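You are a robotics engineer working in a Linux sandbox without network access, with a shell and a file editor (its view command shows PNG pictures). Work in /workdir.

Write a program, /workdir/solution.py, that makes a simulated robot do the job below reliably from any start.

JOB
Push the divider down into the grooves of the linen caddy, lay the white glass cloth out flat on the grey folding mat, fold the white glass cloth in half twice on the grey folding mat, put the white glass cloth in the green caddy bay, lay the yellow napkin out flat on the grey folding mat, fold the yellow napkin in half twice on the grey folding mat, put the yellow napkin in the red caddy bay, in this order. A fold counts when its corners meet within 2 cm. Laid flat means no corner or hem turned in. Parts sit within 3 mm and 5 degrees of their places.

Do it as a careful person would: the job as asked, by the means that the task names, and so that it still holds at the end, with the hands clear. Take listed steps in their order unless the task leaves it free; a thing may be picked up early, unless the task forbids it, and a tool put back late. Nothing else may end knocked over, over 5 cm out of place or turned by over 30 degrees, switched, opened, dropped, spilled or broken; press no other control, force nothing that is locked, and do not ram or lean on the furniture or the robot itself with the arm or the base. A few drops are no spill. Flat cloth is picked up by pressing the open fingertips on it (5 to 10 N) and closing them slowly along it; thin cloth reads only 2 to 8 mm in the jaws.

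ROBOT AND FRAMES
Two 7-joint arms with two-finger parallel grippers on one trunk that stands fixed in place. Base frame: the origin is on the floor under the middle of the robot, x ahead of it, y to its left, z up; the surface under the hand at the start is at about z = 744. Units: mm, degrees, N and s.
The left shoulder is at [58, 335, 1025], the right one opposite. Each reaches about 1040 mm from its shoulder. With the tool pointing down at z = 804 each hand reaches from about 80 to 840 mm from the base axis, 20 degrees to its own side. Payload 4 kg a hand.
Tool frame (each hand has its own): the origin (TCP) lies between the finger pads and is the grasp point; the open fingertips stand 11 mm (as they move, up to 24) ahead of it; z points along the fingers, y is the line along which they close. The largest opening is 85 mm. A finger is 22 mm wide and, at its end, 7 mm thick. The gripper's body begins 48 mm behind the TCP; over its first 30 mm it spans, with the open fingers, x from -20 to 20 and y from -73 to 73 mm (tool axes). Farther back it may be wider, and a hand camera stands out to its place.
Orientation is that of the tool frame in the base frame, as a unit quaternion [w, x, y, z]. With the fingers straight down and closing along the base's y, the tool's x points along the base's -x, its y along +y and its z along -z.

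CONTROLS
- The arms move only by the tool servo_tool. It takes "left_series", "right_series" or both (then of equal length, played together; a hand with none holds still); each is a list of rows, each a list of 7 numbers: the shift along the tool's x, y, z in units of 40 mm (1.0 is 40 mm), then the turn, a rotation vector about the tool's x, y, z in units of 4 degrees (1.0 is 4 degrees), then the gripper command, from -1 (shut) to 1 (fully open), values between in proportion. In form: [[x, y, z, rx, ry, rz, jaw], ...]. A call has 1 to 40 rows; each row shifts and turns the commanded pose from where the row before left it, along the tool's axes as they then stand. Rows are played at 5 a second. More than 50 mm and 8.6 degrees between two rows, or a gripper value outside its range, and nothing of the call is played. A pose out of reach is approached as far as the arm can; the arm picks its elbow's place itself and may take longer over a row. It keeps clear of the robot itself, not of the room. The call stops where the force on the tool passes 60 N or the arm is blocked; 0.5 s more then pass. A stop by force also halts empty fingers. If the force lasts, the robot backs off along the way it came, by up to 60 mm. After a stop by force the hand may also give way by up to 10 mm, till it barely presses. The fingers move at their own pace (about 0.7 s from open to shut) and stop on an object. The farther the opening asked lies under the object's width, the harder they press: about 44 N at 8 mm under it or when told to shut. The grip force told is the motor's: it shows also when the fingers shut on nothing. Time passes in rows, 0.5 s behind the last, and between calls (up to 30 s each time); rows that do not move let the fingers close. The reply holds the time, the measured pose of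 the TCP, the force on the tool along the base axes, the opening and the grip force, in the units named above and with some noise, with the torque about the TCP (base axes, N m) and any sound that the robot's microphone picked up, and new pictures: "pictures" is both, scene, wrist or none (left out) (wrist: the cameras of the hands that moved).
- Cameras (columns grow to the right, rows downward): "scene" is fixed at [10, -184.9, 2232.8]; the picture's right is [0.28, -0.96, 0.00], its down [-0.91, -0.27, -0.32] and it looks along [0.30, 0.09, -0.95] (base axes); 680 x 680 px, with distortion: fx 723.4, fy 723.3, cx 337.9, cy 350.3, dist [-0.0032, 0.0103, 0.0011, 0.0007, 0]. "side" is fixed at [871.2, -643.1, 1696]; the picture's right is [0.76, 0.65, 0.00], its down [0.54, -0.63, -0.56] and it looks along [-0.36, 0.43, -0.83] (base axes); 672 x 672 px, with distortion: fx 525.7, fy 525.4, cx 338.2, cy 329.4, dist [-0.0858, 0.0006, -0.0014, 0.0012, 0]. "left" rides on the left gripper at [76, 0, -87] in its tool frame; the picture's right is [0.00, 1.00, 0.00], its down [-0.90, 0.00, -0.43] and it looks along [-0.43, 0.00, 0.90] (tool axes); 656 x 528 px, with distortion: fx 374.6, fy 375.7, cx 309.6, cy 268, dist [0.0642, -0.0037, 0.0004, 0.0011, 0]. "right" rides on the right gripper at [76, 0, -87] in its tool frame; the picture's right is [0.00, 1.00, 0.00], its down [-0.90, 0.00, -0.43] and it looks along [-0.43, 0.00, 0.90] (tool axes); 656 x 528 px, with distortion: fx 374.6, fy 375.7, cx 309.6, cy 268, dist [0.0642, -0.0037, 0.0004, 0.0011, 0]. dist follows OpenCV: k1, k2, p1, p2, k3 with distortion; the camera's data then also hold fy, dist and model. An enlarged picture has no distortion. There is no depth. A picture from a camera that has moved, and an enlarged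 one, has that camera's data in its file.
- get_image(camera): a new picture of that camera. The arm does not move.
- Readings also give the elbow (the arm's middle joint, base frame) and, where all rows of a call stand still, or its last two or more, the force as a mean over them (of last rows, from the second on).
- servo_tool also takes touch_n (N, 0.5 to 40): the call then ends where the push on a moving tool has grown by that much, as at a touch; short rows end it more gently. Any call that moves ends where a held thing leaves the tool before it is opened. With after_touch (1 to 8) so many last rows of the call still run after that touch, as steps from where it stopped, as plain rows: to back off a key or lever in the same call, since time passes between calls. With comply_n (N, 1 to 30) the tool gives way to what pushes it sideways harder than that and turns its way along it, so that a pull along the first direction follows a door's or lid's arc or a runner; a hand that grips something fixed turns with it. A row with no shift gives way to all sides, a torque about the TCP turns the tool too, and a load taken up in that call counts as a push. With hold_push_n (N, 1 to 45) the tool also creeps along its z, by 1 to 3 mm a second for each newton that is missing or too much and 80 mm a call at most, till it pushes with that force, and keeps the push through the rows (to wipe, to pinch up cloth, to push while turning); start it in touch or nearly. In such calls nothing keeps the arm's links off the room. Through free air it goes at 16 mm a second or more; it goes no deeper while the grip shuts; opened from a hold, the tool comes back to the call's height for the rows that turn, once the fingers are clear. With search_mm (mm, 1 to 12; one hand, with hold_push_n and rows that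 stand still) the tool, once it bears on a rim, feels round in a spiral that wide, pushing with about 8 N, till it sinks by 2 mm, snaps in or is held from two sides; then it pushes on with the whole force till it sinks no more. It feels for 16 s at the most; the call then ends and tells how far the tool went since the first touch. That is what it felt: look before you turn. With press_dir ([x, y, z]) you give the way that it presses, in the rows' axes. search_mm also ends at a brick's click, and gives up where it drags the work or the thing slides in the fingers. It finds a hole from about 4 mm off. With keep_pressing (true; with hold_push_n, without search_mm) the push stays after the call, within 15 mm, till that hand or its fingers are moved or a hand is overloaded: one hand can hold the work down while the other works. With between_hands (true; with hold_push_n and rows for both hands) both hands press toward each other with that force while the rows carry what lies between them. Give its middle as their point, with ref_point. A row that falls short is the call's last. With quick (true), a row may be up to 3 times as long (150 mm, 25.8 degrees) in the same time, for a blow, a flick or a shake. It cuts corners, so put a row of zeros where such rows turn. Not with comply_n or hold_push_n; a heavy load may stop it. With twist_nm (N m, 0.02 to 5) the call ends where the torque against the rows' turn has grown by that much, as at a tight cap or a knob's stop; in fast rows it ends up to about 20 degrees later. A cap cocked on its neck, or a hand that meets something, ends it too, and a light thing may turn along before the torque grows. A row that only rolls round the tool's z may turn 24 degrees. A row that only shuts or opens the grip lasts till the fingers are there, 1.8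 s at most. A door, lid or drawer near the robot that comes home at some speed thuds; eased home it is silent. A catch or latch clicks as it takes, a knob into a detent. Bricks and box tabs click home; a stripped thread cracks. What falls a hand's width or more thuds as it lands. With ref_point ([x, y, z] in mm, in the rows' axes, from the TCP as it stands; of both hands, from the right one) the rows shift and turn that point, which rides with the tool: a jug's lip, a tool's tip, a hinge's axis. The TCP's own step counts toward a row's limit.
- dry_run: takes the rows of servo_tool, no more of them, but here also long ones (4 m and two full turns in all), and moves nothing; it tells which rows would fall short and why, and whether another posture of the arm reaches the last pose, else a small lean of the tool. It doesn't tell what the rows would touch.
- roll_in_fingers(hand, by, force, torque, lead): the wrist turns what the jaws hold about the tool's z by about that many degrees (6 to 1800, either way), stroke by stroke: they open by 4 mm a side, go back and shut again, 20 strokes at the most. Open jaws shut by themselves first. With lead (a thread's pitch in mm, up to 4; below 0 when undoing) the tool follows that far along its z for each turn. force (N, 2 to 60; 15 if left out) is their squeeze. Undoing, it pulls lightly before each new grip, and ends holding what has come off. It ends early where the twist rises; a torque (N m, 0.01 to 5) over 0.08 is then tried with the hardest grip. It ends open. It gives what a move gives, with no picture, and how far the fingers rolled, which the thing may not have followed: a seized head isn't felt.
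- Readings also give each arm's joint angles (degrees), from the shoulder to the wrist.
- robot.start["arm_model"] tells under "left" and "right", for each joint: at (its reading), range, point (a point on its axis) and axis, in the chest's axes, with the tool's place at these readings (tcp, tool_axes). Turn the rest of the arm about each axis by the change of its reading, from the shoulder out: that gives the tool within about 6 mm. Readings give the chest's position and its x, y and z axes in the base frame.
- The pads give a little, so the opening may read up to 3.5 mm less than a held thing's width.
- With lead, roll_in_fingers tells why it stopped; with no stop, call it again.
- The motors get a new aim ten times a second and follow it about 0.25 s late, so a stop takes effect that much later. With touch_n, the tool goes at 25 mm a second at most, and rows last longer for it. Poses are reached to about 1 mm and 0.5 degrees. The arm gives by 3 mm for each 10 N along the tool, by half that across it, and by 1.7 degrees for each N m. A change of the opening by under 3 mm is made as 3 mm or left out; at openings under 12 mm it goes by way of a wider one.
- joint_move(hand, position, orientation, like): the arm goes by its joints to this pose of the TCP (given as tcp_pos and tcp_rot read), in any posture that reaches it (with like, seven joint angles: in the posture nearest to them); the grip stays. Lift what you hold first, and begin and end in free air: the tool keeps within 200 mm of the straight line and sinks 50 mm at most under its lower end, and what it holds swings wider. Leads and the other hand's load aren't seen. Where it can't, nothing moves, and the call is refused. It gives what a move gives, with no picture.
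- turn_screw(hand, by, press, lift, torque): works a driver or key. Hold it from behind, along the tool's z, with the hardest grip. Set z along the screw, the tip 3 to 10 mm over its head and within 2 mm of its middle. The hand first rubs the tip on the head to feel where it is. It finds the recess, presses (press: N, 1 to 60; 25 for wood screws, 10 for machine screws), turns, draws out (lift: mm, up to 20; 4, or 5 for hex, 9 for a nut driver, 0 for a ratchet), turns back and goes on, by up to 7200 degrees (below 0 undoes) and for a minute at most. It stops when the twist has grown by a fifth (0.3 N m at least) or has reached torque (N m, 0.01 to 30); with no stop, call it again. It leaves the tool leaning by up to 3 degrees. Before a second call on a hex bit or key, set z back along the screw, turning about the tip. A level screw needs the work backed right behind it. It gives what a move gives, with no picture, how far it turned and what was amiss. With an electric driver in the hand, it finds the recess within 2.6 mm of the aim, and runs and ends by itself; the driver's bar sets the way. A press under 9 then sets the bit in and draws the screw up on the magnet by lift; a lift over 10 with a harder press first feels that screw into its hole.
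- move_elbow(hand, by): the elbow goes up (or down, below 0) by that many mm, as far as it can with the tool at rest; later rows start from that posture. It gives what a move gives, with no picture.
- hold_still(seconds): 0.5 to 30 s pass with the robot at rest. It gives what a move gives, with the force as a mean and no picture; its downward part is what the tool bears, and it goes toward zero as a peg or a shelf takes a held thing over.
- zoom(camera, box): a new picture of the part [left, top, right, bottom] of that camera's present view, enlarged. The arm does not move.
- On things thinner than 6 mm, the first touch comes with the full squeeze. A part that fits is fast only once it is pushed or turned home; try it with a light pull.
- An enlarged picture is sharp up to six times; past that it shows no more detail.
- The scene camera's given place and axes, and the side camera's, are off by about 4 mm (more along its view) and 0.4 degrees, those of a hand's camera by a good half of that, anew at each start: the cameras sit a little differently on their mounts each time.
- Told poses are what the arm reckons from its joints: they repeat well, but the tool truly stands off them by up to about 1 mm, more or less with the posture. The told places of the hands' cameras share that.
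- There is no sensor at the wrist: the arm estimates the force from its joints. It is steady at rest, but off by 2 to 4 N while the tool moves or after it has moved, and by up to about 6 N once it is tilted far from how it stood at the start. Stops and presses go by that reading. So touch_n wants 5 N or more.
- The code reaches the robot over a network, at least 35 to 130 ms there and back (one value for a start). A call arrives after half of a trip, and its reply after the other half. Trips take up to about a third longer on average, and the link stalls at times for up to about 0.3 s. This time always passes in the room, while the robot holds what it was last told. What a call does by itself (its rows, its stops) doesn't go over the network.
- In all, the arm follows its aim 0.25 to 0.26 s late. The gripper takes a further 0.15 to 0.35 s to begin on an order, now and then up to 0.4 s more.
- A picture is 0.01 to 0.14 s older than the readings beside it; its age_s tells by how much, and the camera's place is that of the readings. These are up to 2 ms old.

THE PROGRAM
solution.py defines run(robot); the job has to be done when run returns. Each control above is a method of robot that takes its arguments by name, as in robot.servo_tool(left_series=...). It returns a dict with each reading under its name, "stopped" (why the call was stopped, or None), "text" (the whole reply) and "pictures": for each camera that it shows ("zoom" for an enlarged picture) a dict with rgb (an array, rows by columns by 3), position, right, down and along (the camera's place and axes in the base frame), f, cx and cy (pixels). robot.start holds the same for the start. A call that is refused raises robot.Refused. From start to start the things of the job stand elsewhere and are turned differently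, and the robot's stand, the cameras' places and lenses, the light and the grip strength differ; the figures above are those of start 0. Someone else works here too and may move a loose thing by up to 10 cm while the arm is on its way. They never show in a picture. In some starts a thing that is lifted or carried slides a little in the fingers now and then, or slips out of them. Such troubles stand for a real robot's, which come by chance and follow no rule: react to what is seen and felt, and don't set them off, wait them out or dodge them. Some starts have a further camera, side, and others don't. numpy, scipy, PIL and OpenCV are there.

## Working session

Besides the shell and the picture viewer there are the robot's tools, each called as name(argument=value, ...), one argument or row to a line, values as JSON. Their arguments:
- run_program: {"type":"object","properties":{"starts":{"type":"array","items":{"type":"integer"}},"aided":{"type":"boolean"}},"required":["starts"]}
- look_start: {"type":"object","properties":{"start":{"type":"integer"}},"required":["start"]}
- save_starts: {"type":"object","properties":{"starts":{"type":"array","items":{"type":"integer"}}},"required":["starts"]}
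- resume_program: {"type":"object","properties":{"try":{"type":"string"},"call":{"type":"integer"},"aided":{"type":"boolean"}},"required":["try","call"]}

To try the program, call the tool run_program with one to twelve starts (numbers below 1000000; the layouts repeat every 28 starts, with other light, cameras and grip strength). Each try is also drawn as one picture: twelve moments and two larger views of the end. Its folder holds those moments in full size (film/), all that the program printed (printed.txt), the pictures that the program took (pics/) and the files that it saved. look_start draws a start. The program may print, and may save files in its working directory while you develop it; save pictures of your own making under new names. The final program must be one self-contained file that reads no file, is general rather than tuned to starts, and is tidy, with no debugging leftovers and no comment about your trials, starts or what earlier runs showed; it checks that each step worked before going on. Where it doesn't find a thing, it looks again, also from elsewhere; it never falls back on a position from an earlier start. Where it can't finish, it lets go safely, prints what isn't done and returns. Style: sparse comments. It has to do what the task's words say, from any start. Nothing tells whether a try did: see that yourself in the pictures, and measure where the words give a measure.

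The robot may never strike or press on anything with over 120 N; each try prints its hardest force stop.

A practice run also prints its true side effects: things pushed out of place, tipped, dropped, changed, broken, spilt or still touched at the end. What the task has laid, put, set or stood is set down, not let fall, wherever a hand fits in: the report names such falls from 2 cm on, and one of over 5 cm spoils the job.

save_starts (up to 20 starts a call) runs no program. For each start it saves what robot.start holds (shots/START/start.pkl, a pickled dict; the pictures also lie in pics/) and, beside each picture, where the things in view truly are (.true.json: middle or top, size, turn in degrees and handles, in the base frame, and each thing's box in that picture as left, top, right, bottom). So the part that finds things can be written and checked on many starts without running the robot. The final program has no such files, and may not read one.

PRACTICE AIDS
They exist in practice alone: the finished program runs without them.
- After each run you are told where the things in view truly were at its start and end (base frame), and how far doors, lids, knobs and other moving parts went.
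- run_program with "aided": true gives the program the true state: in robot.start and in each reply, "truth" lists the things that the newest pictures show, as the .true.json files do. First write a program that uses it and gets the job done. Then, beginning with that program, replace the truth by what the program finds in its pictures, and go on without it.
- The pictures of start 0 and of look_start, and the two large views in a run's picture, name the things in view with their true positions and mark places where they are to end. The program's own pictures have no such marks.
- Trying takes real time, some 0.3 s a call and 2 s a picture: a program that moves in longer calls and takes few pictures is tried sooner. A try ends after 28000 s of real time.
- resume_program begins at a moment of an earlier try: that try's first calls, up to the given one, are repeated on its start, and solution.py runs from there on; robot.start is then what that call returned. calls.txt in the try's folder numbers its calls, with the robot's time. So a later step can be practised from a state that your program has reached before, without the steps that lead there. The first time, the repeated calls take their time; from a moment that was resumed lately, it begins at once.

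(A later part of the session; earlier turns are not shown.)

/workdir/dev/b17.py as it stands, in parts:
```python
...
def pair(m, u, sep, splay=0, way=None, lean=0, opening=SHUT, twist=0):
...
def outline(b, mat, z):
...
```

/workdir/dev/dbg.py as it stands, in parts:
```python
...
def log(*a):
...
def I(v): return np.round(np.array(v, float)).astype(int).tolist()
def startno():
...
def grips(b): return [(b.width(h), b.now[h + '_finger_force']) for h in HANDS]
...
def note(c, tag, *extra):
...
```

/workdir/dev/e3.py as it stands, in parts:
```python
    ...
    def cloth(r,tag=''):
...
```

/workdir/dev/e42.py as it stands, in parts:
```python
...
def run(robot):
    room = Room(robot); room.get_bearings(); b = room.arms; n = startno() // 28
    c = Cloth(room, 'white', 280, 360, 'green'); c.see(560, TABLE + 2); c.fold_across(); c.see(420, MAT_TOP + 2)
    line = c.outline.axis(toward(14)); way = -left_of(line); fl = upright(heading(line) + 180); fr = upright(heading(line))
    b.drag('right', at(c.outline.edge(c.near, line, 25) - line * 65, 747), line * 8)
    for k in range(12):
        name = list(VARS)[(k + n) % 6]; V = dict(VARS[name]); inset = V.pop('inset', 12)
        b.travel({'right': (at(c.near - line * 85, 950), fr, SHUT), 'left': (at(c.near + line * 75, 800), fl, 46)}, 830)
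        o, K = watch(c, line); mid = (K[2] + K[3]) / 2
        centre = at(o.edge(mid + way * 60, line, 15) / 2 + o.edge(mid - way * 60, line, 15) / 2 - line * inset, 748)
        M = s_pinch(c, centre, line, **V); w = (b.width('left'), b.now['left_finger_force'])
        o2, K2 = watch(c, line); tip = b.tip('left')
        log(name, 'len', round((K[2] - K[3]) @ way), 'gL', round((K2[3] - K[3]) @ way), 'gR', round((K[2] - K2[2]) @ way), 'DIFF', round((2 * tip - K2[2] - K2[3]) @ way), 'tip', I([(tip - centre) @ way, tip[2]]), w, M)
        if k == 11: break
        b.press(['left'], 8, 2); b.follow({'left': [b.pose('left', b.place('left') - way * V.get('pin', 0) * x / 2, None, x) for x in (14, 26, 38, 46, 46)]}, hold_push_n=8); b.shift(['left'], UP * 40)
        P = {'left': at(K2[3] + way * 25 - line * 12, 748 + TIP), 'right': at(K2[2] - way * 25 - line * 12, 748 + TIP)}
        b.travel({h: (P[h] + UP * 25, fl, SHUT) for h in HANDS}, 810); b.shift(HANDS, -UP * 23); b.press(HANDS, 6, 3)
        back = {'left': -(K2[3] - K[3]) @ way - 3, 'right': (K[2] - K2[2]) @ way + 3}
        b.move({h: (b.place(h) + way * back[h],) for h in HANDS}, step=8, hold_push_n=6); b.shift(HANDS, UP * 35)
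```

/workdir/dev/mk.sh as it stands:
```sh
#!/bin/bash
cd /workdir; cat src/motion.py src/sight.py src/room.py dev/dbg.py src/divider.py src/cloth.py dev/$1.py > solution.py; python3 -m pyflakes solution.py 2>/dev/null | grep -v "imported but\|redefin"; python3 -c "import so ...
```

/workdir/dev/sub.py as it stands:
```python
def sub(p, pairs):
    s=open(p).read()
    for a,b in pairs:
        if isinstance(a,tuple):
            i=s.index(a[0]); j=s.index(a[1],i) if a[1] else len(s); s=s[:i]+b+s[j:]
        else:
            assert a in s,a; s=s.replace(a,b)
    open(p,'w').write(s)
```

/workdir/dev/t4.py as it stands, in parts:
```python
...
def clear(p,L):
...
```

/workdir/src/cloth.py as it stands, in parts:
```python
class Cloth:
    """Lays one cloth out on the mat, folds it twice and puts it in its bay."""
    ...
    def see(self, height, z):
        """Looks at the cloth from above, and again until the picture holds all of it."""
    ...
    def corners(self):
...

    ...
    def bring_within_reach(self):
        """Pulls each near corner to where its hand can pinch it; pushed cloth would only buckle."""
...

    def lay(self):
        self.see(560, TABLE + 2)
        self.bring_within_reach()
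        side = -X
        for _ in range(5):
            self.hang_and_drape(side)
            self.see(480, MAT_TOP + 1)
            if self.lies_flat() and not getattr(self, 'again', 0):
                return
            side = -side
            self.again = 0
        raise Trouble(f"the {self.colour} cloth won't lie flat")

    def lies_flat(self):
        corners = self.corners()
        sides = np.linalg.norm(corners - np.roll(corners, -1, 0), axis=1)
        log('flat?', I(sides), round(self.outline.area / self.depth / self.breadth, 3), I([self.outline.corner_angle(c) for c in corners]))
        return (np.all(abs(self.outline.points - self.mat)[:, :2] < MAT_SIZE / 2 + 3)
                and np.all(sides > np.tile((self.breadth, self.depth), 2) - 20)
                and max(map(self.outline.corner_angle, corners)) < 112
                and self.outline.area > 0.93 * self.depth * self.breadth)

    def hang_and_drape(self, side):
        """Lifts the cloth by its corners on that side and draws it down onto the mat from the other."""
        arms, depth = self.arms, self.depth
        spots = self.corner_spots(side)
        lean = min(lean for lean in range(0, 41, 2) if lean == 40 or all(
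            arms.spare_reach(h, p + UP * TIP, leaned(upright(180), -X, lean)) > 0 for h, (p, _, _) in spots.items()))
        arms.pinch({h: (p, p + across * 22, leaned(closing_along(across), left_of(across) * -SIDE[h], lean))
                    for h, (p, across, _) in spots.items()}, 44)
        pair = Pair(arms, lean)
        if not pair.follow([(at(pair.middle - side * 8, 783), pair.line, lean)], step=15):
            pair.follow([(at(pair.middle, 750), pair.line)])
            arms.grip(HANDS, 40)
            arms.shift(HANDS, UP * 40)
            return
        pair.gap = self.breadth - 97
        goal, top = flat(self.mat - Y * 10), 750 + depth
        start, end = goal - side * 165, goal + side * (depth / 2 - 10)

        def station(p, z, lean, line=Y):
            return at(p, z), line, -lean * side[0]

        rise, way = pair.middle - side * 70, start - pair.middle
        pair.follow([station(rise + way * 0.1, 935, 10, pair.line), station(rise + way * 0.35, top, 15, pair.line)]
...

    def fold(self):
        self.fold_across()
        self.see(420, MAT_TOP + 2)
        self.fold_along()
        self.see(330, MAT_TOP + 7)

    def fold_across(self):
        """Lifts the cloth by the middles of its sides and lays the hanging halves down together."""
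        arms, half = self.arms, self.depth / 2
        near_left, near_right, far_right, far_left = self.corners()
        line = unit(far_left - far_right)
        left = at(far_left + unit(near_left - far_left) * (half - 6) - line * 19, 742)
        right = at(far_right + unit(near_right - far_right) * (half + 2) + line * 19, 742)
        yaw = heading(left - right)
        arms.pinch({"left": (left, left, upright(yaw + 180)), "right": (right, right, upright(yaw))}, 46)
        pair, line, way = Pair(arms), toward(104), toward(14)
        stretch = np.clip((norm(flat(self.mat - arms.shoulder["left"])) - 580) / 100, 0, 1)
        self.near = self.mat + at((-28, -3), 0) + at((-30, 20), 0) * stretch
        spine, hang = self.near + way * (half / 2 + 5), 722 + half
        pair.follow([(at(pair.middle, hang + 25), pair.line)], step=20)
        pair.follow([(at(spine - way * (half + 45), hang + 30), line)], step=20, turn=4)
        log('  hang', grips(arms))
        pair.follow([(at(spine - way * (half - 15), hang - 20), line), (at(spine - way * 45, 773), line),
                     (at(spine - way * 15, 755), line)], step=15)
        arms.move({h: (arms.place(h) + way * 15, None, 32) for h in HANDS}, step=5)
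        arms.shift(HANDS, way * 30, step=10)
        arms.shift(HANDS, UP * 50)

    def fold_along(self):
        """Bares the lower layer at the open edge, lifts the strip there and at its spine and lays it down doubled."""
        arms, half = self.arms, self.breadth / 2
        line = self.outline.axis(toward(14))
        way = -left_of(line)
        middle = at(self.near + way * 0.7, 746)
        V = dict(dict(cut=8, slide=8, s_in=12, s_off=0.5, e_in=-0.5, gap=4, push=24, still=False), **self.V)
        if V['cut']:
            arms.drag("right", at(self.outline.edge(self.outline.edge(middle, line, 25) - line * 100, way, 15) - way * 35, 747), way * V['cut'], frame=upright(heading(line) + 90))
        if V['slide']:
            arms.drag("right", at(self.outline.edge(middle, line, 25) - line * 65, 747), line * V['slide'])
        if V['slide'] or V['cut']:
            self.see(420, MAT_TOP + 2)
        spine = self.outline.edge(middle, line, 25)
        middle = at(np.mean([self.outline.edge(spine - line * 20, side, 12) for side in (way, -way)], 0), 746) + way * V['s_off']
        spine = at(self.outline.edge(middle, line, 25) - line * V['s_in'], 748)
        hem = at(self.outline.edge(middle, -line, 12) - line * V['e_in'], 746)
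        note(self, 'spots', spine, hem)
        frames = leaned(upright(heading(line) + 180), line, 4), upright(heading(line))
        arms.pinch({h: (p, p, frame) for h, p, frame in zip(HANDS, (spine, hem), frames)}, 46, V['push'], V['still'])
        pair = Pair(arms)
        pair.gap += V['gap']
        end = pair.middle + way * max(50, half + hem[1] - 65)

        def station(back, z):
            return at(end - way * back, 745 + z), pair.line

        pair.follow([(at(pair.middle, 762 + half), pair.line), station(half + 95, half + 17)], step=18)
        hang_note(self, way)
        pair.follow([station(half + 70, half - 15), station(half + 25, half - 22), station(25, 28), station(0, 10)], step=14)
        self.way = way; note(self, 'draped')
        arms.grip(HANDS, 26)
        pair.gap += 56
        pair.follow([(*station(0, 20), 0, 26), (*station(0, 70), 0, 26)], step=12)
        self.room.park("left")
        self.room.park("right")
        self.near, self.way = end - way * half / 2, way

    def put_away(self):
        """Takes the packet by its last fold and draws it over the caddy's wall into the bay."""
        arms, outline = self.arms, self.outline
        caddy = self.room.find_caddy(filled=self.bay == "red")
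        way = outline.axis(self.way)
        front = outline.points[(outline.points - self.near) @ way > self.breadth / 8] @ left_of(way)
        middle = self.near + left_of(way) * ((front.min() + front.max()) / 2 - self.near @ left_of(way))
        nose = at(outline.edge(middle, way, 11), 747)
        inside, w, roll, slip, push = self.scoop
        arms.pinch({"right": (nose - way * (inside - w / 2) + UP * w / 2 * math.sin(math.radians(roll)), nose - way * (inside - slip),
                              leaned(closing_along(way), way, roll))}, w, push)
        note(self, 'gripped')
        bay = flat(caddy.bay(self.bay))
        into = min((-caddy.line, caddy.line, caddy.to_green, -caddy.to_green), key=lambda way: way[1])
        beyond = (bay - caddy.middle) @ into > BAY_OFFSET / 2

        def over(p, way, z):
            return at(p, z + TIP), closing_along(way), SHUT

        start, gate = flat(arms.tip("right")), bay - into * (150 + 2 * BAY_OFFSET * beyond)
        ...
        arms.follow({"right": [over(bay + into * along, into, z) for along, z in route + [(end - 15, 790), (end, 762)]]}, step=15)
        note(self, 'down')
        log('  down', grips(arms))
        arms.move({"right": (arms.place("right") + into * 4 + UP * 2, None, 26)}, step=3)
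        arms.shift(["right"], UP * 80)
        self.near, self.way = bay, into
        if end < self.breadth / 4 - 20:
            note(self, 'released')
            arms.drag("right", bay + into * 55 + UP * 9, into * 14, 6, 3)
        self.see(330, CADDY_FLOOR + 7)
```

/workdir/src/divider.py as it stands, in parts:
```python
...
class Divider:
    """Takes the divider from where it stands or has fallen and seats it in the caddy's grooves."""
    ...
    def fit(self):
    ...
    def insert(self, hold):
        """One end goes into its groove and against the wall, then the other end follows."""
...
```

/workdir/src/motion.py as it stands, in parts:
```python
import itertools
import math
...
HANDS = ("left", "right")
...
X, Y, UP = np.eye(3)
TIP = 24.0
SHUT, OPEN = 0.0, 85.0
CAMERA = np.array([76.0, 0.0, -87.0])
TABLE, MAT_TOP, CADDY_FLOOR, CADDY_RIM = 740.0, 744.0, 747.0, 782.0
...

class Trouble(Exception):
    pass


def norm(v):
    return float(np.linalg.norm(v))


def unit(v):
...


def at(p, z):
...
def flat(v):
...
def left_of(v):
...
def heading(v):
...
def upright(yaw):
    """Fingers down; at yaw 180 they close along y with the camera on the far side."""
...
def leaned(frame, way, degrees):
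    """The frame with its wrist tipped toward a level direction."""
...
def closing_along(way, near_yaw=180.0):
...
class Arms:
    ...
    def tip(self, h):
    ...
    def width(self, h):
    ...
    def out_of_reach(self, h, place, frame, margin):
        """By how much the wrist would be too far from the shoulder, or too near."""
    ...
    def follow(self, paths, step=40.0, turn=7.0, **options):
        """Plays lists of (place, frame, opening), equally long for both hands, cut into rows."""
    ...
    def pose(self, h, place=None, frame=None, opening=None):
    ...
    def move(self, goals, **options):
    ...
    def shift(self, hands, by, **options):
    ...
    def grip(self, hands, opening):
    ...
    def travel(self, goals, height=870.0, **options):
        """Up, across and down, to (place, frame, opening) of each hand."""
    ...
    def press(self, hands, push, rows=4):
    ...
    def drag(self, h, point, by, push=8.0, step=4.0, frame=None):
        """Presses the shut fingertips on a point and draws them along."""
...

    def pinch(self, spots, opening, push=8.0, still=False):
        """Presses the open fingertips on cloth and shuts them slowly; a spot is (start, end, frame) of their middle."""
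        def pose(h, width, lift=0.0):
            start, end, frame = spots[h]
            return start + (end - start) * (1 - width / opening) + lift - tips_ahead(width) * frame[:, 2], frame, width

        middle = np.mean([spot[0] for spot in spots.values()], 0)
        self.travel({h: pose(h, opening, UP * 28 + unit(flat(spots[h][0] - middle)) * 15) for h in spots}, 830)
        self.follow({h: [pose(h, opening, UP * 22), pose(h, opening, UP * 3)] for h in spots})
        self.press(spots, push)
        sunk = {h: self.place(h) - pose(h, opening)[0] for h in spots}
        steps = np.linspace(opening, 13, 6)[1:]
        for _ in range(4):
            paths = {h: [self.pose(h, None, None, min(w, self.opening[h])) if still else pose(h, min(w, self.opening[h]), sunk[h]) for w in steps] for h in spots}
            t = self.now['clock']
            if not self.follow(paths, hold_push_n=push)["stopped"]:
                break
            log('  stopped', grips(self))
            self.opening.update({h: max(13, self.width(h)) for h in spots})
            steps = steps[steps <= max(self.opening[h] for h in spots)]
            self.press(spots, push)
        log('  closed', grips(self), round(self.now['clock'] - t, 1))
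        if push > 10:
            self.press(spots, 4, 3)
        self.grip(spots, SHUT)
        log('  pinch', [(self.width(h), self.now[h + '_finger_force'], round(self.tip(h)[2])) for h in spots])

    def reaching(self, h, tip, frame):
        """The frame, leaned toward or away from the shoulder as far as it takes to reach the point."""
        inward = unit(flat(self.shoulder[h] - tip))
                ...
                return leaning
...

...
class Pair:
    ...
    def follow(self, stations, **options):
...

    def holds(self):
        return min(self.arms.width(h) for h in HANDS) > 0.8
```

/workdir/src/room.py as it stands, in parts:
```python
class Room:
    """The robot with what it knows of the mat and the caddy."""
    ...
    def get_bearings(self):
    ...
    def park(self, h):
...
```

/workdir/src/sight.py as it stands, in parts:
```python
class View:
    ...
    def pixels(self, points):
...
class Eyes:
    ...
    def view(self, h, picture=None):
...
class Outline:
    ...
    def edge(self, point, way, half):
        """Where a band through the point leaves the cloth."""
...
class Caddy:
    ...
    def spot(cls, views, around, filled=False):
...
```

```bash
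cd /workdir; python3 - <<'EOF'
import sys; sys.path.insert(0,'dev')
from sub import sub
sub('src/motion.py', [
 ("def pinch(self, spots, opening, push=8.0, still=False):", "def pinch(self, spots, opening, push=8.0, rows=5):"),
 (("        steps = np.linspace(opening, 13, 6)[1:]", "    def reaching"), '''        steps = np.linspace(opening, 13, rows + 1)[1:]
        for _ in range(4):
            paths = {h: [pose(h, min(w, self.opening[h]), sunk[h]) for w in steps] for h in spots}
            if not self.follow(paths, hold_push_n=push)["stopped"]:
                break
            log('  stopped', grips(self))
            self.opening.update({h: max(13, self.width(h)) for h in spots})
            steps = steps[steps <= max(self.opening[h] for h in spots)]
            self.press(spots, push)
        if push > 10:
            self.press(spots, 4, 3)
        self.grip(spots, SHUT)
        log('  shut', grips(self))
        for _ in range(2):
            if weak := [h for h in spots if self.now[h + "_finger_force"] < 15]:
                self.move({h: (None, None, min(4, self.width(h) + 2)) for h in weak})
                self.grip(weak, SHUT)
        log('  pinch', grips(self))

'''),
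 ('''    def holds(self):
        return min(self.arms.width(h) for h in HANDS) > 0.8
''', '''    def holds(self):
        return min(self.arms.width(h) for h in HANDS) > 0.8

    def carry(self, stations, **options):
        """Follows the stations; if the cloth slips from a hand, the other lays it down."""
        if not self.follow(stations, **options):
            tips = [self.arms.tip(h) for h in HANDS]
            self.follow([(at(np.mean(tips, 0), 752), unit(flat(tips[0] - tips[1])))], step=15)
            self.arms.grip(HANDS, 40)
            self.arms.shift(HANDS, UP * 50)
            raise Slip
'''),
 ('''class Trouble(Exception):
    pass
''', '''class Trouble(Exception):
    pass


class Slip(Exception):
    pass
'''),
])
sub('src/cloth.py', [
 (("    def lay(self):", "    def lies_flat"), '''    def stow(self):
        self.see(560, TABLE + 2)
        self.bring_within_reach()
        for attempts_left in (2, 1, 0):
            self.lay()
            try:
                self.fold_across()
                self.fold_along()
            except Slip:
                log('SLIP')
                self.see(480, MAT_TOP + 1)
                continue
            if self.square_up() or not attempts_left:
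                return self.put_away()
            self.open_out()
        raise Trouble(f"the {self.colour} cloth keeps slipping from the fingers")

    def lay(self):
        side = -X
        for _ in range(5):
            with contextlib.suppress(Slip):
                self.hang_and_drape(side)
                side = -side
            self.see(480, MAT_TOP + 1)
            if self.lies_flat():
                return
        raise Trouble(f"the {self.colour} cloth won't lie flat")

'''),
 (("        if not pair.follow([(at(pair.middle - side * 8, 783)", "        pair.gap = self.breadth - 97"),
  "        pair.carry([(at(pair.middle - side * 8, 783), pair.line, lean)], step=15)\n"),
 ('''    def fold(self):
        self.fold_across()
        self.see(420, MAT_TOP + 2)
        self.fold_along()
        self.see(330, MAT_TOP + 7)

''', ''),
 ("        pair.follow([(at(pair.middle, hang + 25), pair.line)], step=20)\n        pair.follow([(at(spine - way * (half + 45)",
  "        pair.carry([(at(pair.middle, 775), pair.line)], step=15)\n        pair.carry([(at(pair.middle, hang + 25), pair.line)], step=20)\n        pair.carry([(at(spine - way * (half + 45)"),
 ("        arms.shift(HANDS, UP * 50)\n", "        arms.shift(HANDS, UP * 50)\n        self.see(420, MAT_TOP + 2)\n"),
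 (("        V = dict(dict(cut=8", "        spine = self.outline.edge(middle, line, 25)\n        middle = at(np.mean"), '''        V = dict(dict(cut=self.breadth / 20 - 7, gap=6, opening=46, rows=5), **self.V)
        end = self.outline.edge(self.outline.edge(middle, line, 25) - line * 100, way, 15)
        arms.drag("right", at(end - way * 35, 747), way * V['cut'], frame=upright(heading(line) + 90))
        arms.drag("right", at(self.outline.edge(middle, line, 25) - line * 65, 747), line * 8)
        self.see(420, MAT_TOP + 2)
'''),
 ("way * V['s_off']", "way * 0.5"), ("line * V['s_in']", "line * 12"), ("- line * V['e_in']", "+ line * 0.5"),
 ("46, V['push'], V['still'])", "V['opening'], 24, V['rows'])"),
 ("        pair.follow([(at(pair.middle, 762 + half), pair.line), station", "        pair.carry([(at(pair.middle, 762 + half), pair.line), station"),
 ('''        self.near, self.way = end - way * half / 2, way
''', '''        self.near, self.way = end - way * half / 2, way
        self.see(350, MAT_TOP + 7)

    def open_out(self):
        """Unrolls the packet by its top corner and frees the other near corner, ready to be laid anew."""
        way, line = self.way, left_of(self.way)
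        corner = self.outline.corners(line)[0]
        self.arms.drag("left", at(corner + way * 35 + line * 40, 750), -Y * 0 - way * (self.breadth + 10) + line * 50, 8, 12, upright(heading(line) + 180))
        self.near = corner - way * self.breadth / 2 + line * 90
        self.see(560, MAT_TOP)
        corner = self.corners()[1]
        self.arms.drag("left", at(corner - way * 50 + line * 50, 747), way * 25 - line * 15, 8, 6, upright(heading(line) + 180))
        self.see(560, MAT_TOP)
'''),
 (("        inside, w, roll, slip, push = self.scoop", "        note(self, 'gripped')"),
  '''        arms.pinch({"right": (nose - way * 7 + UP * 2.3, nose - way * 22, leaned(closing_along(way), way, 9))}, 30, 12)\n'''),
 ('arms.drag("right", bay + into * 55 + UP * 9,', 'arms.drag("right", at(bay + into * 55, 756),'),
])
s=open('src/motion.py').read()
open('src/motion.py','w').write(s.replace("import itertools","import contextlib\nimport itertools",1))
EOF
cat > src/main.py <<'EOF'


def run(robot):
    room = Room(robot)
    steps = [("the divider", lambda: (room.get_bearings(), Divider(room).fit())),
             ("the white glass cloth", lambda: Cloth(room, "white", 280, 360, "green").stow()),
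             ("the yellow napkin", lambda: Cloth(room, "yellow", 302, 299, "red").stow())]
    try:
        while steps:
            steps[0][1]()
            del steps[0]
    except (Trouble, robot.Refused) as trouble:
        print(f"Stopped: {trouble}. Not done: {', '.join(name for name, _ in steps)}.")
    room.withdraw()
EOF
cat >> src/room.py <<'EOF'

    def withdraw(self):
        """Sets down what the hands still hold, opens them and lifts them clear."""
        arms = self.arms
        for h in HANDS:
            with contextlib.suppress(arms.robot.Refused):
                if arms.opening[h] == SHUT and arms.width(h) > 0.8:
                    arms.move({h: (at(arms.place(h), TABLE + TIP),)}, step=10, touch_n=6)
                arms.grip([h], OPEN)
                arms.move({h: (at(arms.place(h), max(arms.place(h)[2], 930)),)})
EOF
cat > dev/e48.py <<'EOF'

def shots(c, tag):
    import pickle
    C = corners(c.arms, c.colour); u = left_of(c.way); p = C.mean(0); d = unit(c.way + u); b = c.arms
    c.room.park('right')
    frame = upright(heading(d)); eye = at(p - d * 120, 745 + 230)
    place = eye - frame @ CAMERA
    if b.out_of_reach('left', place, frame, 3): log('shot out of reach', I(place))
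    b.travel({'left': (place, frame, OPEN)}, pictures='wrist'); v = c.eyes.view('left')
    px = v.pixels(at(p + d * 45, 750)); r = 150
    zr = b.robot.zoom(camera='left', box=[int(max(0, px[0] - r)), int(max(0, px[1] - r * .8)), int(min(655, px[0] + r)), int(min(527, px[1] + r * .8))])
    pickle.dump(dict(C=C, way=c.way, picture=dict(v.picture), zoom=dict(zr['pictures']['zoom']), mount=c.eyes.mount['left'], grey=v.grey), open('close_%s_%s%d.pkl' % (c.colour, tag, b.now['clock']), 'wb'))
    c.room.park('left')

def square_up(c):
    v = c.way; u = left_of(v); M = np.array([-v, -u]).T; b = c.arms; W = c.depth / 2
    shots(c, 'fold')
    for k in range(2):
        C = corners(b, c.colour); G = (C - C.mean(0)) @ M
        if max(norm(p - q) for p in C for q in C) > 60: break
        fan = (G[0, 1] + G[3, 1] - G[1, 1] - G[2, 1]) / 2; top = G[0, 1] - G[1:, 1].mean() + 3
        if G[3, 1] - G[2, 1] > 6 and fan > 6: spot, by = (28, W - 42), -min(fan, 20)
        elif fan < -6 and top < 0: spot, by = (28, W - 29), min(-fan, -top, 20)
        elif abs(top) > 4: spot, by = (28, 55), -np.clip(top, -15, 15)
        else: break
        log('NUDGE', spot, round(by))
        b.drag('right', at(C[0] + v * spot[0] + u * spot[1], 751), -u * by, 5, 3)
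        c.see(350, MAT_TOP + 7)
    C = corners(b, c.colour); c.tries += 1
    ok = max(norm(p - q) for p in C for q in C) < 20 and not (c.force and c.tries == 1)
    if not ok and c.tries == 1: log('REDO')
    return ok or c.tries > 1
Cloth.square_up = square_up

STARTS = [1, 2, 4, 8, 23, 25, 5, 7, 9, 10, 13, 15]
def run(robot):
    room = Room(robot); room.get_bearings(); n = STARTS.index(startno() % 28)
    try:
        if n < 6: Divider(room).fit()
        for k, args in enumerate((('white', 280, 360, 'green'), ('yellow', 302, 299, 'red'))):
            c = Cloth(room, *args); c.tries = 0; c.force = n >= 6 and k == n % 2
            c.V = dict(opening=(46, 54)[(n + k) % 2], rows=(5, 10)[n // 2 % 2])
            log('VARIANT', c.colour, c.V)
            c.stow()
    except Trouble as t: log('TROUBLE', t)
    room.withdraw()
EOF
sed -i 's/-Y \* 0 - way/-way/' src/cloth.py; dev/mk.sh e48; sed -n '/def fold_along/,/def put_away/p' src/cloth.py
```

```text
    def fold_along(self):
        """Bares the lower layer at the open edge, lifts the strip there and at its spine and lays it down doubled."""
        arms, half = self.arms, self.breadth / 2
        line = self.outline.axis(toward(14))
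        way = -left_of(line)
        middle = at(self.near + way * 0.7, 746)
        V = dict(dict(cut=self.breadth / 20 - 7, gap=6, opening=46, rows=5), **self.V)
        end = self.outline.edge(self.outline.edge(middle, line, 25) - line * 100, way, 15)
        arms.drag("right", at(end - way * 35, 747), way * V['cut'], frame=upright(heading(line) + 90))
        arms.drag("right", at(self.outline.edge(middle, line, 25) - line * 65, 747), line * 8)
        self.see(420, MAT_TOP + 2)
        spine = self.outline.edge(middle, line, 25)
        middle = at(np.mean([self.outline.edge(spine - line * 20, side, 12) for side in (way, -way)], 0), 746) + way * 0.5
        spine = at(self.outline.edge(middle, line, 25) - line * 12, 748)
        hem = at(self.outline.edge(middle, -line, 12) + line * 0.5, 746)
        note(self, 'spots', spine, hem)
        frames = leaned(upright(heading(line) + 180), line, 4), upright(heading(line))
        arms.pinch({h: (p, p, frame) for h, p, frame in zip(HANDS, (spine, hem), frames)}, V['opening'], 24, V['rows'])
        pair = Pair(arms)
        pair.gap += V['gap']
        end = pair.middle + way * max(50, half + hem[1] - 65)

        def station(back, z):
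            return at(end - way * back, 745 + z), pair.line

        pair.carry([(at(pair.middle, 762 + half), pair.line), station(half + 95, half + 17)], step=18)
        hang_note(self, way)
        pair.follow([station(half + 70, half - 15), station(half + 25, half - 22), station(25, 28), station(0, 10)], step=14)
        self.way = way; note(self, 'draped')
        arms.grip(HANDS, 26)
        pair.gap += 56
        pair.follow([(*station(0, 20), 0, 26), (*station(0, 70), 0, 26)], step=12)
        self.room.park("left")
        self.room.park("right")
        self.near, self.way = end - way * half / 2, way
        self.see(350, MAT_TOP + 7)

    def open_out(self):
        """Unrolls the packet by its top corner and frees the other near corner, ready to be laid anew."""
        way, line = self.way, left_of(self.way)
        corner = self.outline.corners(line)[0]
        self.arms.drag("left", at(corner + way * 35 + line * 40, 750), -way * (self.breadth + 10) + line * 50, 8, 12, upright(heading(line) + 180))
        self.near = corner - way * self.breadth / 2 + line * 90
        self.see(560, MAT_TOP)
        corner = self.corners()[1]
        self.arms.drag("left", at(corner - way * 50 + line * 50, 747), way * 25 - line * 15, 8, 6, upright(heading(line) + 180))
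        self.see(560, MAT_TOP)

    def put_away(self):
```

```bash
cd /workdir; sed -i 's/frame = upright(heading(d)); eye/frame = upright(325); eye/' dev/e48.py; dev/mk.sh e48
```

```text
(no output)
```

run_program(
  starts=[1,2,4,8,23,25,5,7,9,10,13,15],
  aided=true,
)

```text
start 1: the program ran to its end; ended at 102 s after 28 calls; force stops 0; side effects: none; picture: runs/054_start1/film.png
truly, at the start (base frame, mm): linen caddy middle [565.0, -583.0, 761.0], turned -84.0 degrees; divider middle [782.0, -137.0, 781.0], turned -112.0 degrees; white glass cloth middle [470.0, 184.0, 741.0], its own corners [[320.0, 367.0, 740.0], [331.0, 6.0, 741.0], [611.0, 7.0, 748.0], [599.0, 368.0, 741.0]], 100% lying open; grey folding mat top [535.0, -195.0, 744.0], turned -90.0 degrees; green caddy bay top [465.0, -593.0, 747.0], turned -84.0 degrees; yellow napkin middle [682.0, 192.0, 740.0], its own corners [[537.0, 360.0, 741.0], [515.0, 58.0, 741.0], [818.0, 31.0, 741.0], [839.0, 333.0, 742.0]], 100% lying open; red caddy bay top [664.0, -573.0, 747.0], turned -84.0 degrees; slotted rest middle [782.0, -137.0, 752.0], turned -112.0 degrees
truly, at the end (base frame, mm): linen caddy middle [565.0, -583.0, 761.0], turned -84.0 degrees; divider middle [634.0, -409.0, 805.0], turned -94.0 degrees; white glass cloth middle [470.0, 184.0, 741.0], its own corners [[320.0, 367.0, 740.0], [331.0, 6.0, 741.0], [611.0, 7.0, 748.0], [599.0, 368.0, 741.0]], 100% lying open; grey folding mat top [535.0, -195.0, 744.0], turned -90.0 degrees; green caddy bay top [465.0, -593.0, 747.0], turned -84.0 degrees; yellow napkin middle [682.0, 192.0, 740.0], its own corners [[537.0, 360.0, 741.0], [515.0, 58.0, 741.0], [818.0, 31.0, 741.0], [839.0, 333.0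, 742.0]], 100% lying open; red caddy bay top [664.0, -573.0, 747.0], turned -84.0 degrees

start 2: the program ran to its end; ended at 708 s after 275 calls; force stops 1, the hardest at 60 N; side effects: none; picture: runs/054_start2/film.png
truly, at the start (base frame, mm): linen caddy middle [530.0, -530.0, 761.0], turned -96.0 degrees; divider middle [734.0, -129.0, 781.0], turned -87.0 degrees; white glass cloth middle [439.0, 223.0, 741.0], its own corners [[290.0, 407.0, 741.0], [298.0, 47.0, 744.0], [579.0, 44.0, 748.0], [570.0, 405.0, 741.0]], 100% lying open; grey folding mat top [485.0, -145.0, 744.0], turned -90.0 degrees; green caddy bay top [430.0, -520.0, 747.0], turned -96.0 degrees; yellow napkin middle [729.0, 182.0, 741.0], its own corners [[581.0, 348.0, 741.0], [564.0, 46.0, 745.0], [867.0, 23.0, 741.0], [884.0, 325.0, 742.0]], 100% lying open; red caddy bay top [629.0, -540.0, 747.0], turned -96.0 degrees; slotted rest middle [734.0, -129.0, 752.0], turned -87.0 degrees
truly, at the end (base frame, mm): linen caddy middle [530.0, -528.0, 761.0], turned -96.0 degrees; divider middle [531.0, -527.0, 781.0], turned -96.0 degrees; white glass cloth middle [432.0, -520.0, 752.0], its own corners [[367.0, -430.0, 752.0], [375.0, -435.0, 748.0], [379.0, -433.0, 749.0], [376.0, -427.0, 751.0]], 27% lying open; grey folding mat top [485.0, -145.0, 744.0], turned -90.0 degrees; green caddy bay top [431.0, -518.0, 747.0], turned -96.0 degrees; yellow napkin middle [475.0, -163.0, 748.0], its own corners [[325.0, -17.0, 745.0], [341.0, -267.0, 744.0], [607.0, -292.0, 768.0], [600.0, -37.0, 745.0]], 87% lying open; red caddy bay top [630.0, -538.0, 747.0], turned -96.0 degrees

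start 4: the program ran to its end; ended at 927 s after 367 calls; force stops 0; side effects: none; picture: runs/054_start4/film.png
truly, at the start (base frame, mm): linen caddy middle [644.0, -452.0, 761.0], turned -87.0 degrees; divider middle [837.0, -29.0, 781.0], turned -100.0 degrees; white glass cloth middle [539.0, 287.0, 741.0], its own corners [[446.0, 505.0, 741.0], [357.0, 156.0, 733.0], [624.0, 77.0, 745.0], [715.0, 426.0, 742.0]], 100% lying open; grey folding mat top [585.0, -95.0, 744.0], turned -90.0 degrees; green caddy bay top [544.0, -457.0, 747.0], turned -87.0 degrees; yellow napkin middle [798.0, 272.0, 740.0], its own corners [[678.0, 458.0, 741.0], [616.0, 162.0, 741.0], [912.0, 94.0, 741.0], [973.0, 390.0, 742.0]], 100% lying open; red caddy bay top [744.0, -447.0, 747.0], turned -87.0 degrees
truly, at the end (base frame, mm): linen caddy middle [644.0, -450.0, 761.0], turned -87.0 degrees; divider middle [644.0, -449.0, 781.0], turned -87.0 degrees; white glass cloth middle [544.0, -458.0, 751.0], its own corners [[467.0, -377.0, 753.0], [477.0, -378.0, 748.0], [482.0, -377.0, 750.0], [480.0, -371.0, 751.0]], 27% lying open; grey folding mat top [585.0, -95.0, 744.0], turned -90.0 degrees; green caddy bay top [544.0, -454.0, 747.0], turned -87.0 degrees; yellow napkin middle [745.0, -435.0, 753.0], its own corners [[666.0, -361.0, 750.0], [675.0, -394.0, 747.0], [668.0, -374.0, 749.0], [670.0, -362.0, 748.0]], 27% lying open; red caddy bay top [744.0, -445.0, 747.0], turned -87.0 degrees; leaflet middle [964.0, -370.0, 873.0], turned -90.0 degrees

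start 8: the program crashed; ended at 402 s after 166 calls; force stops 1, the hardest at 64 N; side effects: none; picture: runs/054_start8/film.png
truly, at the start (base frame, mm): linen caddy middle [484.0, -579.0, 761.0], turned -92.0 degrees; divider middle [662.0, -155.0, 781.0], turned -79.0 degrees; white glass cloth middle [376.0, 200.0, 741.0], its own corners [[197.0, 332.0, 706.0], [292.0, -10.0, 745.0], [561.0, 69.0, 742.0], [448.0, 412.0, 741.0]], 100% lying open; grey folding mat top [435.0, -195.0, 744.0], turned -90.0 degrees; green caddy bay top [384.0, -576.0, 747.0], turned -92.0 degrees; yellow napkin middle [655.0, 148.0, 741.0], its own corners [[500.0, 307.0, 741.0], [496.0, 5.0, 746.0], [800.0, -5.0, 741.0], [804.0, 297.0, 742.0]], 100% lying open; red caddy bay top [583.0, -582.0, 747.0], turned -92.0 degrees; leaflet middle [814.0, -479.0, 873.0], turned -90.0 degrees; slotted rest middle [662.0, -155.0, 752.0], turned -79.0 degrees
truly, at the end (base frame, mm): linen caddy middle [484.0, -578.0, 761.0], turned -92.0 degrees; divider middle [484.0, -577.0, 781.0], turned -92.0 degrees; white glass cloth middle [420.0, -316.0, 758.0], its own corners [[358.0, -334.0, 745.0], [458.0, -362.0, 745.0], [513.0, -299.0, 745.0], [510.0, -294.0, 745.0]], 27% lying open; grey folding mat top [435.0, -195.0, 744.0], turned -90.0 degrees; green caddy bay top [384.0, -575.0, 747.0], turned -92.0 degrees; yellow napkin middle [655.0, 148.0, 741.0], its own corners [[500.0, 307.0, 741.0], [497.0, 5.0, 746.0], [800.0, -5.0, 741.0], [804.0, 297.0, 742.0]], 100% lying open; red caddy bay top [584.0, -581.0, 747.0], turned -92.0 degrees; slotted rest middle [662.0, -154.0, 752.0], turned -79.0 degrees; leaflet middle [814.0, -479.0, 873.0], turned -90.0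 degrees
Traceback (most recent call last):
  File "solution.py", line 1261, in run
    c.stow()
    ~~~~~~^^
  File "solution.py", line 1048, in stow
    self.lay()
    ~~~~~~~~^^
  File "solution.py", line 1067, in lay
    self.see(480, MAT_TOP + 1)
    ~~~~~~~~^^^^^^^^^^^^^^^^^^
  File "solution.py", line 996, in see
    self.room.park("right" if h == "left" else "left")
    ~~~~~~~~~~~~~~^^^^^^^^^^^^^^^^^^^^^^^^^^^^^^^^^^^^
  File "solution.py", line 686, in park
    self.arms.unwind(h, place)
    ~~~~~~~~~~~~~~~~^^^^^^^^^^
  File "solution.py", line 268, in unwind
    self.call("joint_move", hand=h, position=[float(v) for v in place],
    ~~~~~~~~~^^^^^^^^^^^^^^^^^^^^^^^^^^^^^^^^^^^^^^^^^^^^^^^^^^^^^^^^^^
  File "solution.py", line 740, in _logged
    r = _call(self, control, **k)
  File "solution.py", line 122, in call
    reply = getattr(self.robot, control)(**arguments)
Refused: it found no way there; nothing moved

start 23: the program ran to its end; ended at 524 s after 232 calls; force stops 1, the hardest at 60 N; side effects: none; picture: runs/054_start23/film.png
truly, at the start (base frame, mm): linen caddy middle [556.0, -523.0, 761.0], turned -177.0 degrees; divider middle [714.0, -54.0, 781.0], turned -95.0 degrees; white glass cloth middle [438.0, 310.0, 741.0], its own corners [[258.0, 462.0, 735.0], [334.0, 110.0, 747.0], [610.0, 161.0, 742.0], [532.0, 514.0, 741.0]], 100% lying open; grey folding mat top [485.0, -95.0, 744.0], turned -90.0 degrees; green caddy bay top [551.0, -424.0, 747.0], turned -177.0 degrees; yellow napkin middle [673.0, 278.0, 740.0], its own corners [[517.0, 436.0, 741.0], [516.0, 134.0, 741.0], [819.0, 127.0, 741.0], [820.0, 429.0, 742.0]], 100% lying open; red caddy bay top [561.0, -623.0, 747.0], turned -177.0 degrees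; slotted rest middle [714.0, -54.0, 752.0], turned -95.0 degrees; leaflet middle [844.0, -413.0, 873.0], turned -86.0 degrees
truly, at the end (base frame, mm): linen caddy middle [560.0, -524.0, 761.0], turned -177.0 degrees; divider middle [561.0, -524.0, 781.0], turned -177.0 degrees; white glass cloth middle [450.0, -231.0, 757.0], its own corners [[437.0, -230.0, 745.0], [482.0, -284.0, 745.0], [506.0, -259.0, 745.0], [482.0, -249.0, 745.0]], 22% lying open; grey folding mat top [485.0, -95.0, 744.0], turned -90.0 degrees; green caddy bay top [555.0, -424.0, 747.0], turned -177.0 degrees; yellow napkin middle [673.0, 278.0, 740.0], its own corners [[517.0, 436.0, 741.0], [516.0, 134.0, 741.0], [819.0, 127.0, 741.0], [820.0, 429.0, 742.0]], 100% lying open; red caddy bay top [565.0, -623.0, 747.0], turned -177.0 degrees

start 25: the program ran to its end; ended at 569 s after 218 calls; force stops 0; side effects: none; picture: runs/054_start25/film.png
truly, at the start (base frame, mm): linen caddy middle [572.0, -447.0, 761.0], turned 77.0 degrees; divider middle [750.0, 44.0, 781.0], turned -95.0 degrees; white glass cloth middle [504.0, 315.0, 742.0], its own corners [[346.0, 492.0, 741.0], [372.0, 132.0, 745.0], [652.0, 143.0, 748.0], [626.0, 503.0, 741.0]], 100% lying open; grey folding mat top [535.0, -45.0, 744.0], turned -90.0 degrees; green caddy bay top [669.0, -470.0, 747.0], turned 77.0 degrees; yellow napkin middle [735.0, 261.0, 741.0], its own corners [[625.0, 453.0, 741.0], [547.0, 161.0, 745.0], [839.0, 77.0, 741.0], [917.0, 369.0, 742.0]], 100% lying open; red caddy bay top [475.0, -424.0, 747.0], turned 77.0 degrees; slotted rest middle [750.0, 44.0, 752.0], turned -95.0 degrees
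truly, at the end (base frame, mm): linen caddy middle [572.0, -447.0, 761.0], turned 77.0 degrees; divider middle [573.0, -446.0, 781.0], turned -103.0 degrees; white glass cloth middle [519.0, -80.0, 749.0], its own corners [[652.0, 106.0, 745.0], [640.0, -181.0, 746.0], [401.0, -161.0, 747.0], [404.0, 80.0, 751.0]], 80% lying open; grey folding mat top [535.0, -45.0, 744.0], turned -90.0 degrees; green caddy bay top [669.0, -470.0, 747.0], turned 77.0 degrees; yellow napkin middle [735.0, 262.0, 741.0], its own corners [[625.0, 453.0, 741.0], [550.0, 162.0, 746.0], [833.0, 78.0, 741.0], [917.0, 368.0, 742.0]], 100% lying open; red caddy bay top [475.0, -423.0, 747.0], turned 77.0 degrees

start 5: the program ran to its end; ended at 430 s after 177 calls; force stops 3, the hardest at 65 N; side effects: none; picture: runs/054_start5/film.png
truly, at the start (base frame, mm): linen caddy middle [632.0, -492.0, 761.0], turned -97.0 degrees; divider middle [831.0, -66.0, 781.0], turned -92.0 degrees; white glass cloth middle [527.0, 323.0, 741.0], its own corners [[378.0, 507.0, 741.0], [387.0, 146.0, 741.0], [667.0, 144.0, 742.0], [657.0, 506.0, 741.0]], 100% lying open; grey folding mat top [585.0, -95.0, 744.0], turned -90.0 degrees; green caddy bay top [533.0, -479.0, 747.0], turned -97.0 degrees; yellow napkin middle [749.0, 239.0, 741.0], its own corners [[602.0, 406.0, 741.0], [584.0, 105.0, 746.0], [886.0, 79.0, 741.0], [905.0, 381.0, 742.0]], 100% lying open; red caddy bay top [731.0, -505.0, 747.0], turned -97.0 degrees
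truly, at the end (base frame, mm): linen caddy middle [630.0, -503.0, 761.0], turned -95.0 degrees; divider middle [831.0, -66.0, 781.0], turned -92.0 degrees; white glass cloth middle [528.0, -250.0, 755.0], its own corners [[522.0, -186.0, 745.0], [585.0, -228.0, 745.0], [575.0, -206.0, 745.0], [548.0, -166.0, 747.0]], 25% lying open; grey folding mat top [585.0, -95.0, 744.0], turned -90.0 degrees; green caddy bay top [531.0, -493.0, 747.0], turned -95.0 degrees; yellow napkin middle [749.0, 239.0, 741.0], its own corners [[602.0, 406.0, 741.0], [584.0, 105.0, 746.0], [886.0, 79.0, 741.0], [905.0, 381.0, 742.0]], 100% lying open; red caddy bay top [730.0, -512.0, 747.0], turned -95.0 degrees

start 7: the program ran to its end; ended at 500 s after 195 calls; force stops 0; side effects: none; picture: runs/054_start7/film.png
truly, at the start (base frame, mm): linen caddy middle [581.0, -443.0, 761.0], turned -95.0 degrees; divider middle [755.0, -75.0, 781.0], turned -82.0 degrees; white glass cloth middle [482.0, 376.0, 741.0], its own corners [[370.0, 585.0, 741.0], [312.0, 229.0, 734.0], [585.0, 174.0, 743.0], [644.0, 530.0, 741.0]], 100% lying open; grey folding mat top [535.0, -45.0, 744.0], turned -90.0 degrees; green caddy bay top [481.0, -435.0, 747.0], turned -95.0 degrees; yellow napkin middle [729.0, 317.0, 740.0], its own corners [[606.0, 501.0, 741.0], [547.0, 205.0, 741.0], [844.0, 140.0, 741.0], [902.0, 437.0, 742.0]], 100% lying open; red caddy bay top [681.0, -452.0, 747.0], turned -95.0 degrees; slotted rest middle [755.0, -75.0, 752.0], turned -82.0 degrees
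truly, at the end (base frame, mm): linen caddy middle [581.0, -443.0, 761.0], turned -95.0 degrees; divider middle [755.0, -75.0, 781.0], turned -82.0 degrees; white glass cloth middle [524.0, -50.0, 747.0], its own corners [[406.0, 83.0, 745.0], [399.0, -199.0, 745.0], [653.0, -223.0, 745.0], [644.0, 94.0, 745.0]], 89% lying open; grey folding mat top [535.0, -45.0, 744.0], turned -90.0 degrees; green caddy bay top [481.0, -435.0, 747.0], turned -95.0 degrees; yellow napkin middle [728.0, 317.0, 741.0], its own corners [[605.0, 501.0, 741.0], [547.0, 204.0, 741.0], [844.0, 140.0, 741.0], [902.0, 437.0, 742.0]], 100% lying open; red caddy bay top [681.0, -452.0, 747.0], turned -95.0 degrees

start 9: the program ran to its end; ended at 420 s after 176 calls; force stops 2, the hardest at 60 N; side effects: none; picture: runs/054_start9/film.png
truly, at the start (base frame, mm): linen caddy middle [516.0, -378.0, 761.0], turned -87.0 degrees; divider middle [706.0, -34.0, 781.0], turned -92.0 degrees; white glass cloth middle [408.0, 357.0, 741.0], its own corners [[255.0, 530.0, 720.0], [281.0, 171.0, 741.0], [560.0, 188.0, 747.0], [526.0, 548.0, 741.0]], 100% lying open; grey folding mat top [485.0, 5.0, 744.0], turned -90.0 degrees; green caddy bay top [416.0, -383.0, 747.0], turned -87.0 degrees; yellow napkin middle [656.0, 383.0, 741.0], its own corners [[463.0, 492.0, 741.0], [545.0, 201.0, 745.0], [839.0, 278.0, 741.0], [756.0, 569.0, 742.0]], 100% lying open; red caddy bay top [616.0, -373.0, 747.0], turned -87.0 degrees; slotted rest middle [706.0, -34.0, 752.0], turned -92.0 degrees; leaflet middle [857.0, -289.0, 873.0], turned -92.0 degrees
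truly, at the end (base frame, mm): linen caddy middle [516.0, -378.0, 761.0], turned -87.0 degrees; divider middle [706.0, -34.0, 781.0], turned -92.0 degrees; white glass cloth middle [473.0, 43.0, 754.0], its own corners [[331.0, 144.0, 752.0], [486.0, -14.0, 747.0], [479.0, -23.0, 745.0], [335.0, 132.0, 745.0]], 29% lying open; grey folding mat top [485.0, 5.0, 744.0], turned -90.0 degrees; green caddy bay top [416.0, -383.0, 747.0], turned -87.0 degrees; yellow napkin middle [656.0, 383.0, 741.0], its own corners [[463.0, 492.0, 741.0], [545.0, 201.0, 747.0], [839.0, 278.0, 741.0], [756.0, 569.0, 742.0]], 100% lying open; red caddy bay top [616.0, -373.0, 747.0], turned -87.0 degrees

start 10: the program ran to its end; ended at 445 s after 181 calls; force stops 0; side effects: none; picture: runs/054_start10/film.png
truly, at the start (base frame, mm): linen caddy middle [524.0, -465.0, 761.0], turned -83.0 degrees; divider middle [711.0, -80.0, 781.0], turned -93.0 degrees; white glass cloth middle [422.0, 290.0, 741.0], its own corners [[274.0, 474.0, 741.0], [281.0, 114.0, 741.0], [561.0, 111.0, 750.0], [553.0, 472.0, 741.0]], 100% lying open; grey folding mat top [485.0, -95.0, 744.0], turned -90.0 degrees; green caddy bay top [424.0, -477.0, 747.0], turned -83.0 degrees; yellow napkin middle [688.0, 261.0, 741.0], its own corners [[512.0, 397.0, 741.0], [552.0, 97.0, 746.0], [854.0, 131.0, 741.0], [814.0, 431.0, 742.0]], 100% lying open; red caddy bay top [623.0, -452.0, 747.0], turned -83.0 degrees; slotted rest middle [711.0, -80.0, 752.0], turned -93.0 degrees
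truly, at the end (base frame, mm): linen caddy middle [524.0, -465.0, 761.0], turned -83.0 degrees; divider middle [711.0, -80.0, 781.0], turned -93.0 degrees; white glass cloth middle [474.0, -6.0, 757.0], its own corners [[343.0, 32.0, 745.0], [487.0, 15.0, 747.0], [457.0, -34.0, 745.0], [370.0, 32.0, 746.0]], 26% lying open; grey folding mat top [485.0, -95.0, 744.0], turned -90.0 degrees; green caddy bay top [424.0, -477.0, 747.0], turned -83.0 degrees; yellow napkin middle [688.0, 261.0, 741.0], its own corners [[512.0, 396.0, 741.0], [552.0, 97.0, 746.0], [854.0, 131.0, 741.0], [814.0, 431.0, 742.0]], 100% lying open; red caddy bay top [623.0, -452.0, 747.0], turned -83.0 degrees

start 13: the program ran to its end; ended at 494 s after 193 calls; force stops 0; side effects: none; picture: runs/054_start13/film.png
truly, at the start (base frame, mm): linen caddy middle [479.0, -484.0, 761.0], turned -80.0 degrees; divider middle [658.0, -112.0, 781.0], turned -103.0 degrees; white glass cloth middle [384.0, 290.0, 741.0], its own corners [[221.0, 462.0, 740.0], [258.0, 103.0, 746.0], [538.0, 123.0, 744.0], [500.0, 482.0, 741.0]], 100% lying open; grey folding mat top [435.0, -95.0, 744.0], turned -90.0 degrees; green caddy bay top [381.0, -501.0, 747.0], turned -80.0 degrees; yellow napkin middle [615.0, 311.0, 740.0], its own corners [[423.0, 422.0, 741.0], [502.0, 131.0, 741.0], [797.0, 204.0, 741.0], [717.0, 496.0, 742.0]], 100% lying open; red caddy bay top [578.0, -468.0, 747.0], turned -80.0 degrees; slotted rest middle [658.0, -112.0, 752.0], turned -103.0 degrees; leaflet middle [814.0, -370.0, 873.0], turned -90.0 degrees
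truly, at the end (base frame, mm): linen caddy middle [479.0, -484.0, 761.0], turned -80.0 degrees; divider middle [658.0, -112.0, 781.0], turned -103.0 degrees; white glass cloth middle [392.0, -99.0, 753.0], its own corners [[539.0, -53.0, 755.0], [309.0, -263.0, 745.0], [527.0, -147.0, 747.0], [299.0, 52.0, 745.0]], 53% lying open; grey folding mat top [435.0, -95.0, 744.0], turned -90.0 degrees; green caddy bay top [381.0, -501.0, 747.0], turned -80.0 degrees; yellow napkin middle [615.0, 311.0, 740.0], its own corners [[423.0, 422.0, 741.0], [502.0, 130.0, 741.0], [797.0, 204.0, 741.0], [717.0, 496.0, 742.0]], 100% lying open; red caddy bay top [578.0, -468.0, 747.0], turned -80.0 degrees

start 15: the program ran to its end; ended at 335 s after 151 calls; force stops 0; side effects: none; picture: runs/054_start15/film.png
truly, at the start (base frame, mm): linen caddy middle [539.0, -430.0, 761.0], turned -94.0 degrees; divider middle [716.0, -49.0, 781.0], turned -82.0 degrees; white glass cloth middle [408.0, 311.0, 741.0], its own corners [[276.0, 507.0, 741.0], [258.0, 147.0, 726.0], [532.0, 120.0, 745.0], [554.0, 481.0, 742.0]], 100% lying open; grey folding mat top [485.0, -45.0, 744.0], turned -90.0 degrees; green caddy bay top [440.0, -423.0, 747.0], turned -94.0 degrees; yellow napkin middle [679.0, 338.0, 740.0], its own corners [[506.0, 477.0, 741.0], [539.0, 177.0, 741.0], [842.0, 204.0, 741.0], [808.0, 505.0, 742.0]], 100% lying open; red caddy bay top [639.0, -436.0, 747.0], turned -94.0 degrees; slotted rest middle [716.0, -49.0, 752.0], turned -82.0 degrees; leaflet middle [864.0, -320.0, 873.0], turned -90.0 degrees
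truly, at the end (base frame, mm): linen caddy middle [539.0, -430.0, 761.0], turned -94.0 degrees; divider middle [716.0, -49.0, 781.0], turned -82.0 degrees; white glass cloth middle [516.0, -11.0, 762.0], its own corners [[459.0, -44.0, 745.0], [467.0, -90.0, 745.0], [464.0, -61.0, 747.0], [472.0, -55.0, 745.0]], 17% lying open; grey folding mat top [485.0, -45.0, 744.0], turned -90.0 degrees; green caddy bay top [440.0, -423.0, 747.0], turned -94.0 degrees; yellow napkin middle [679.0, 338.0, 740.0], its own corners [[506.0, 478.0, 741.0], [539.0, 177.0, 741.0], [842.0, 204.0, 741.0], [808.0, 505.0, 742.0]], 100% lying open; red caddy bay top [639.0, -436.0, 747.0], turned -94.0 degrees
```

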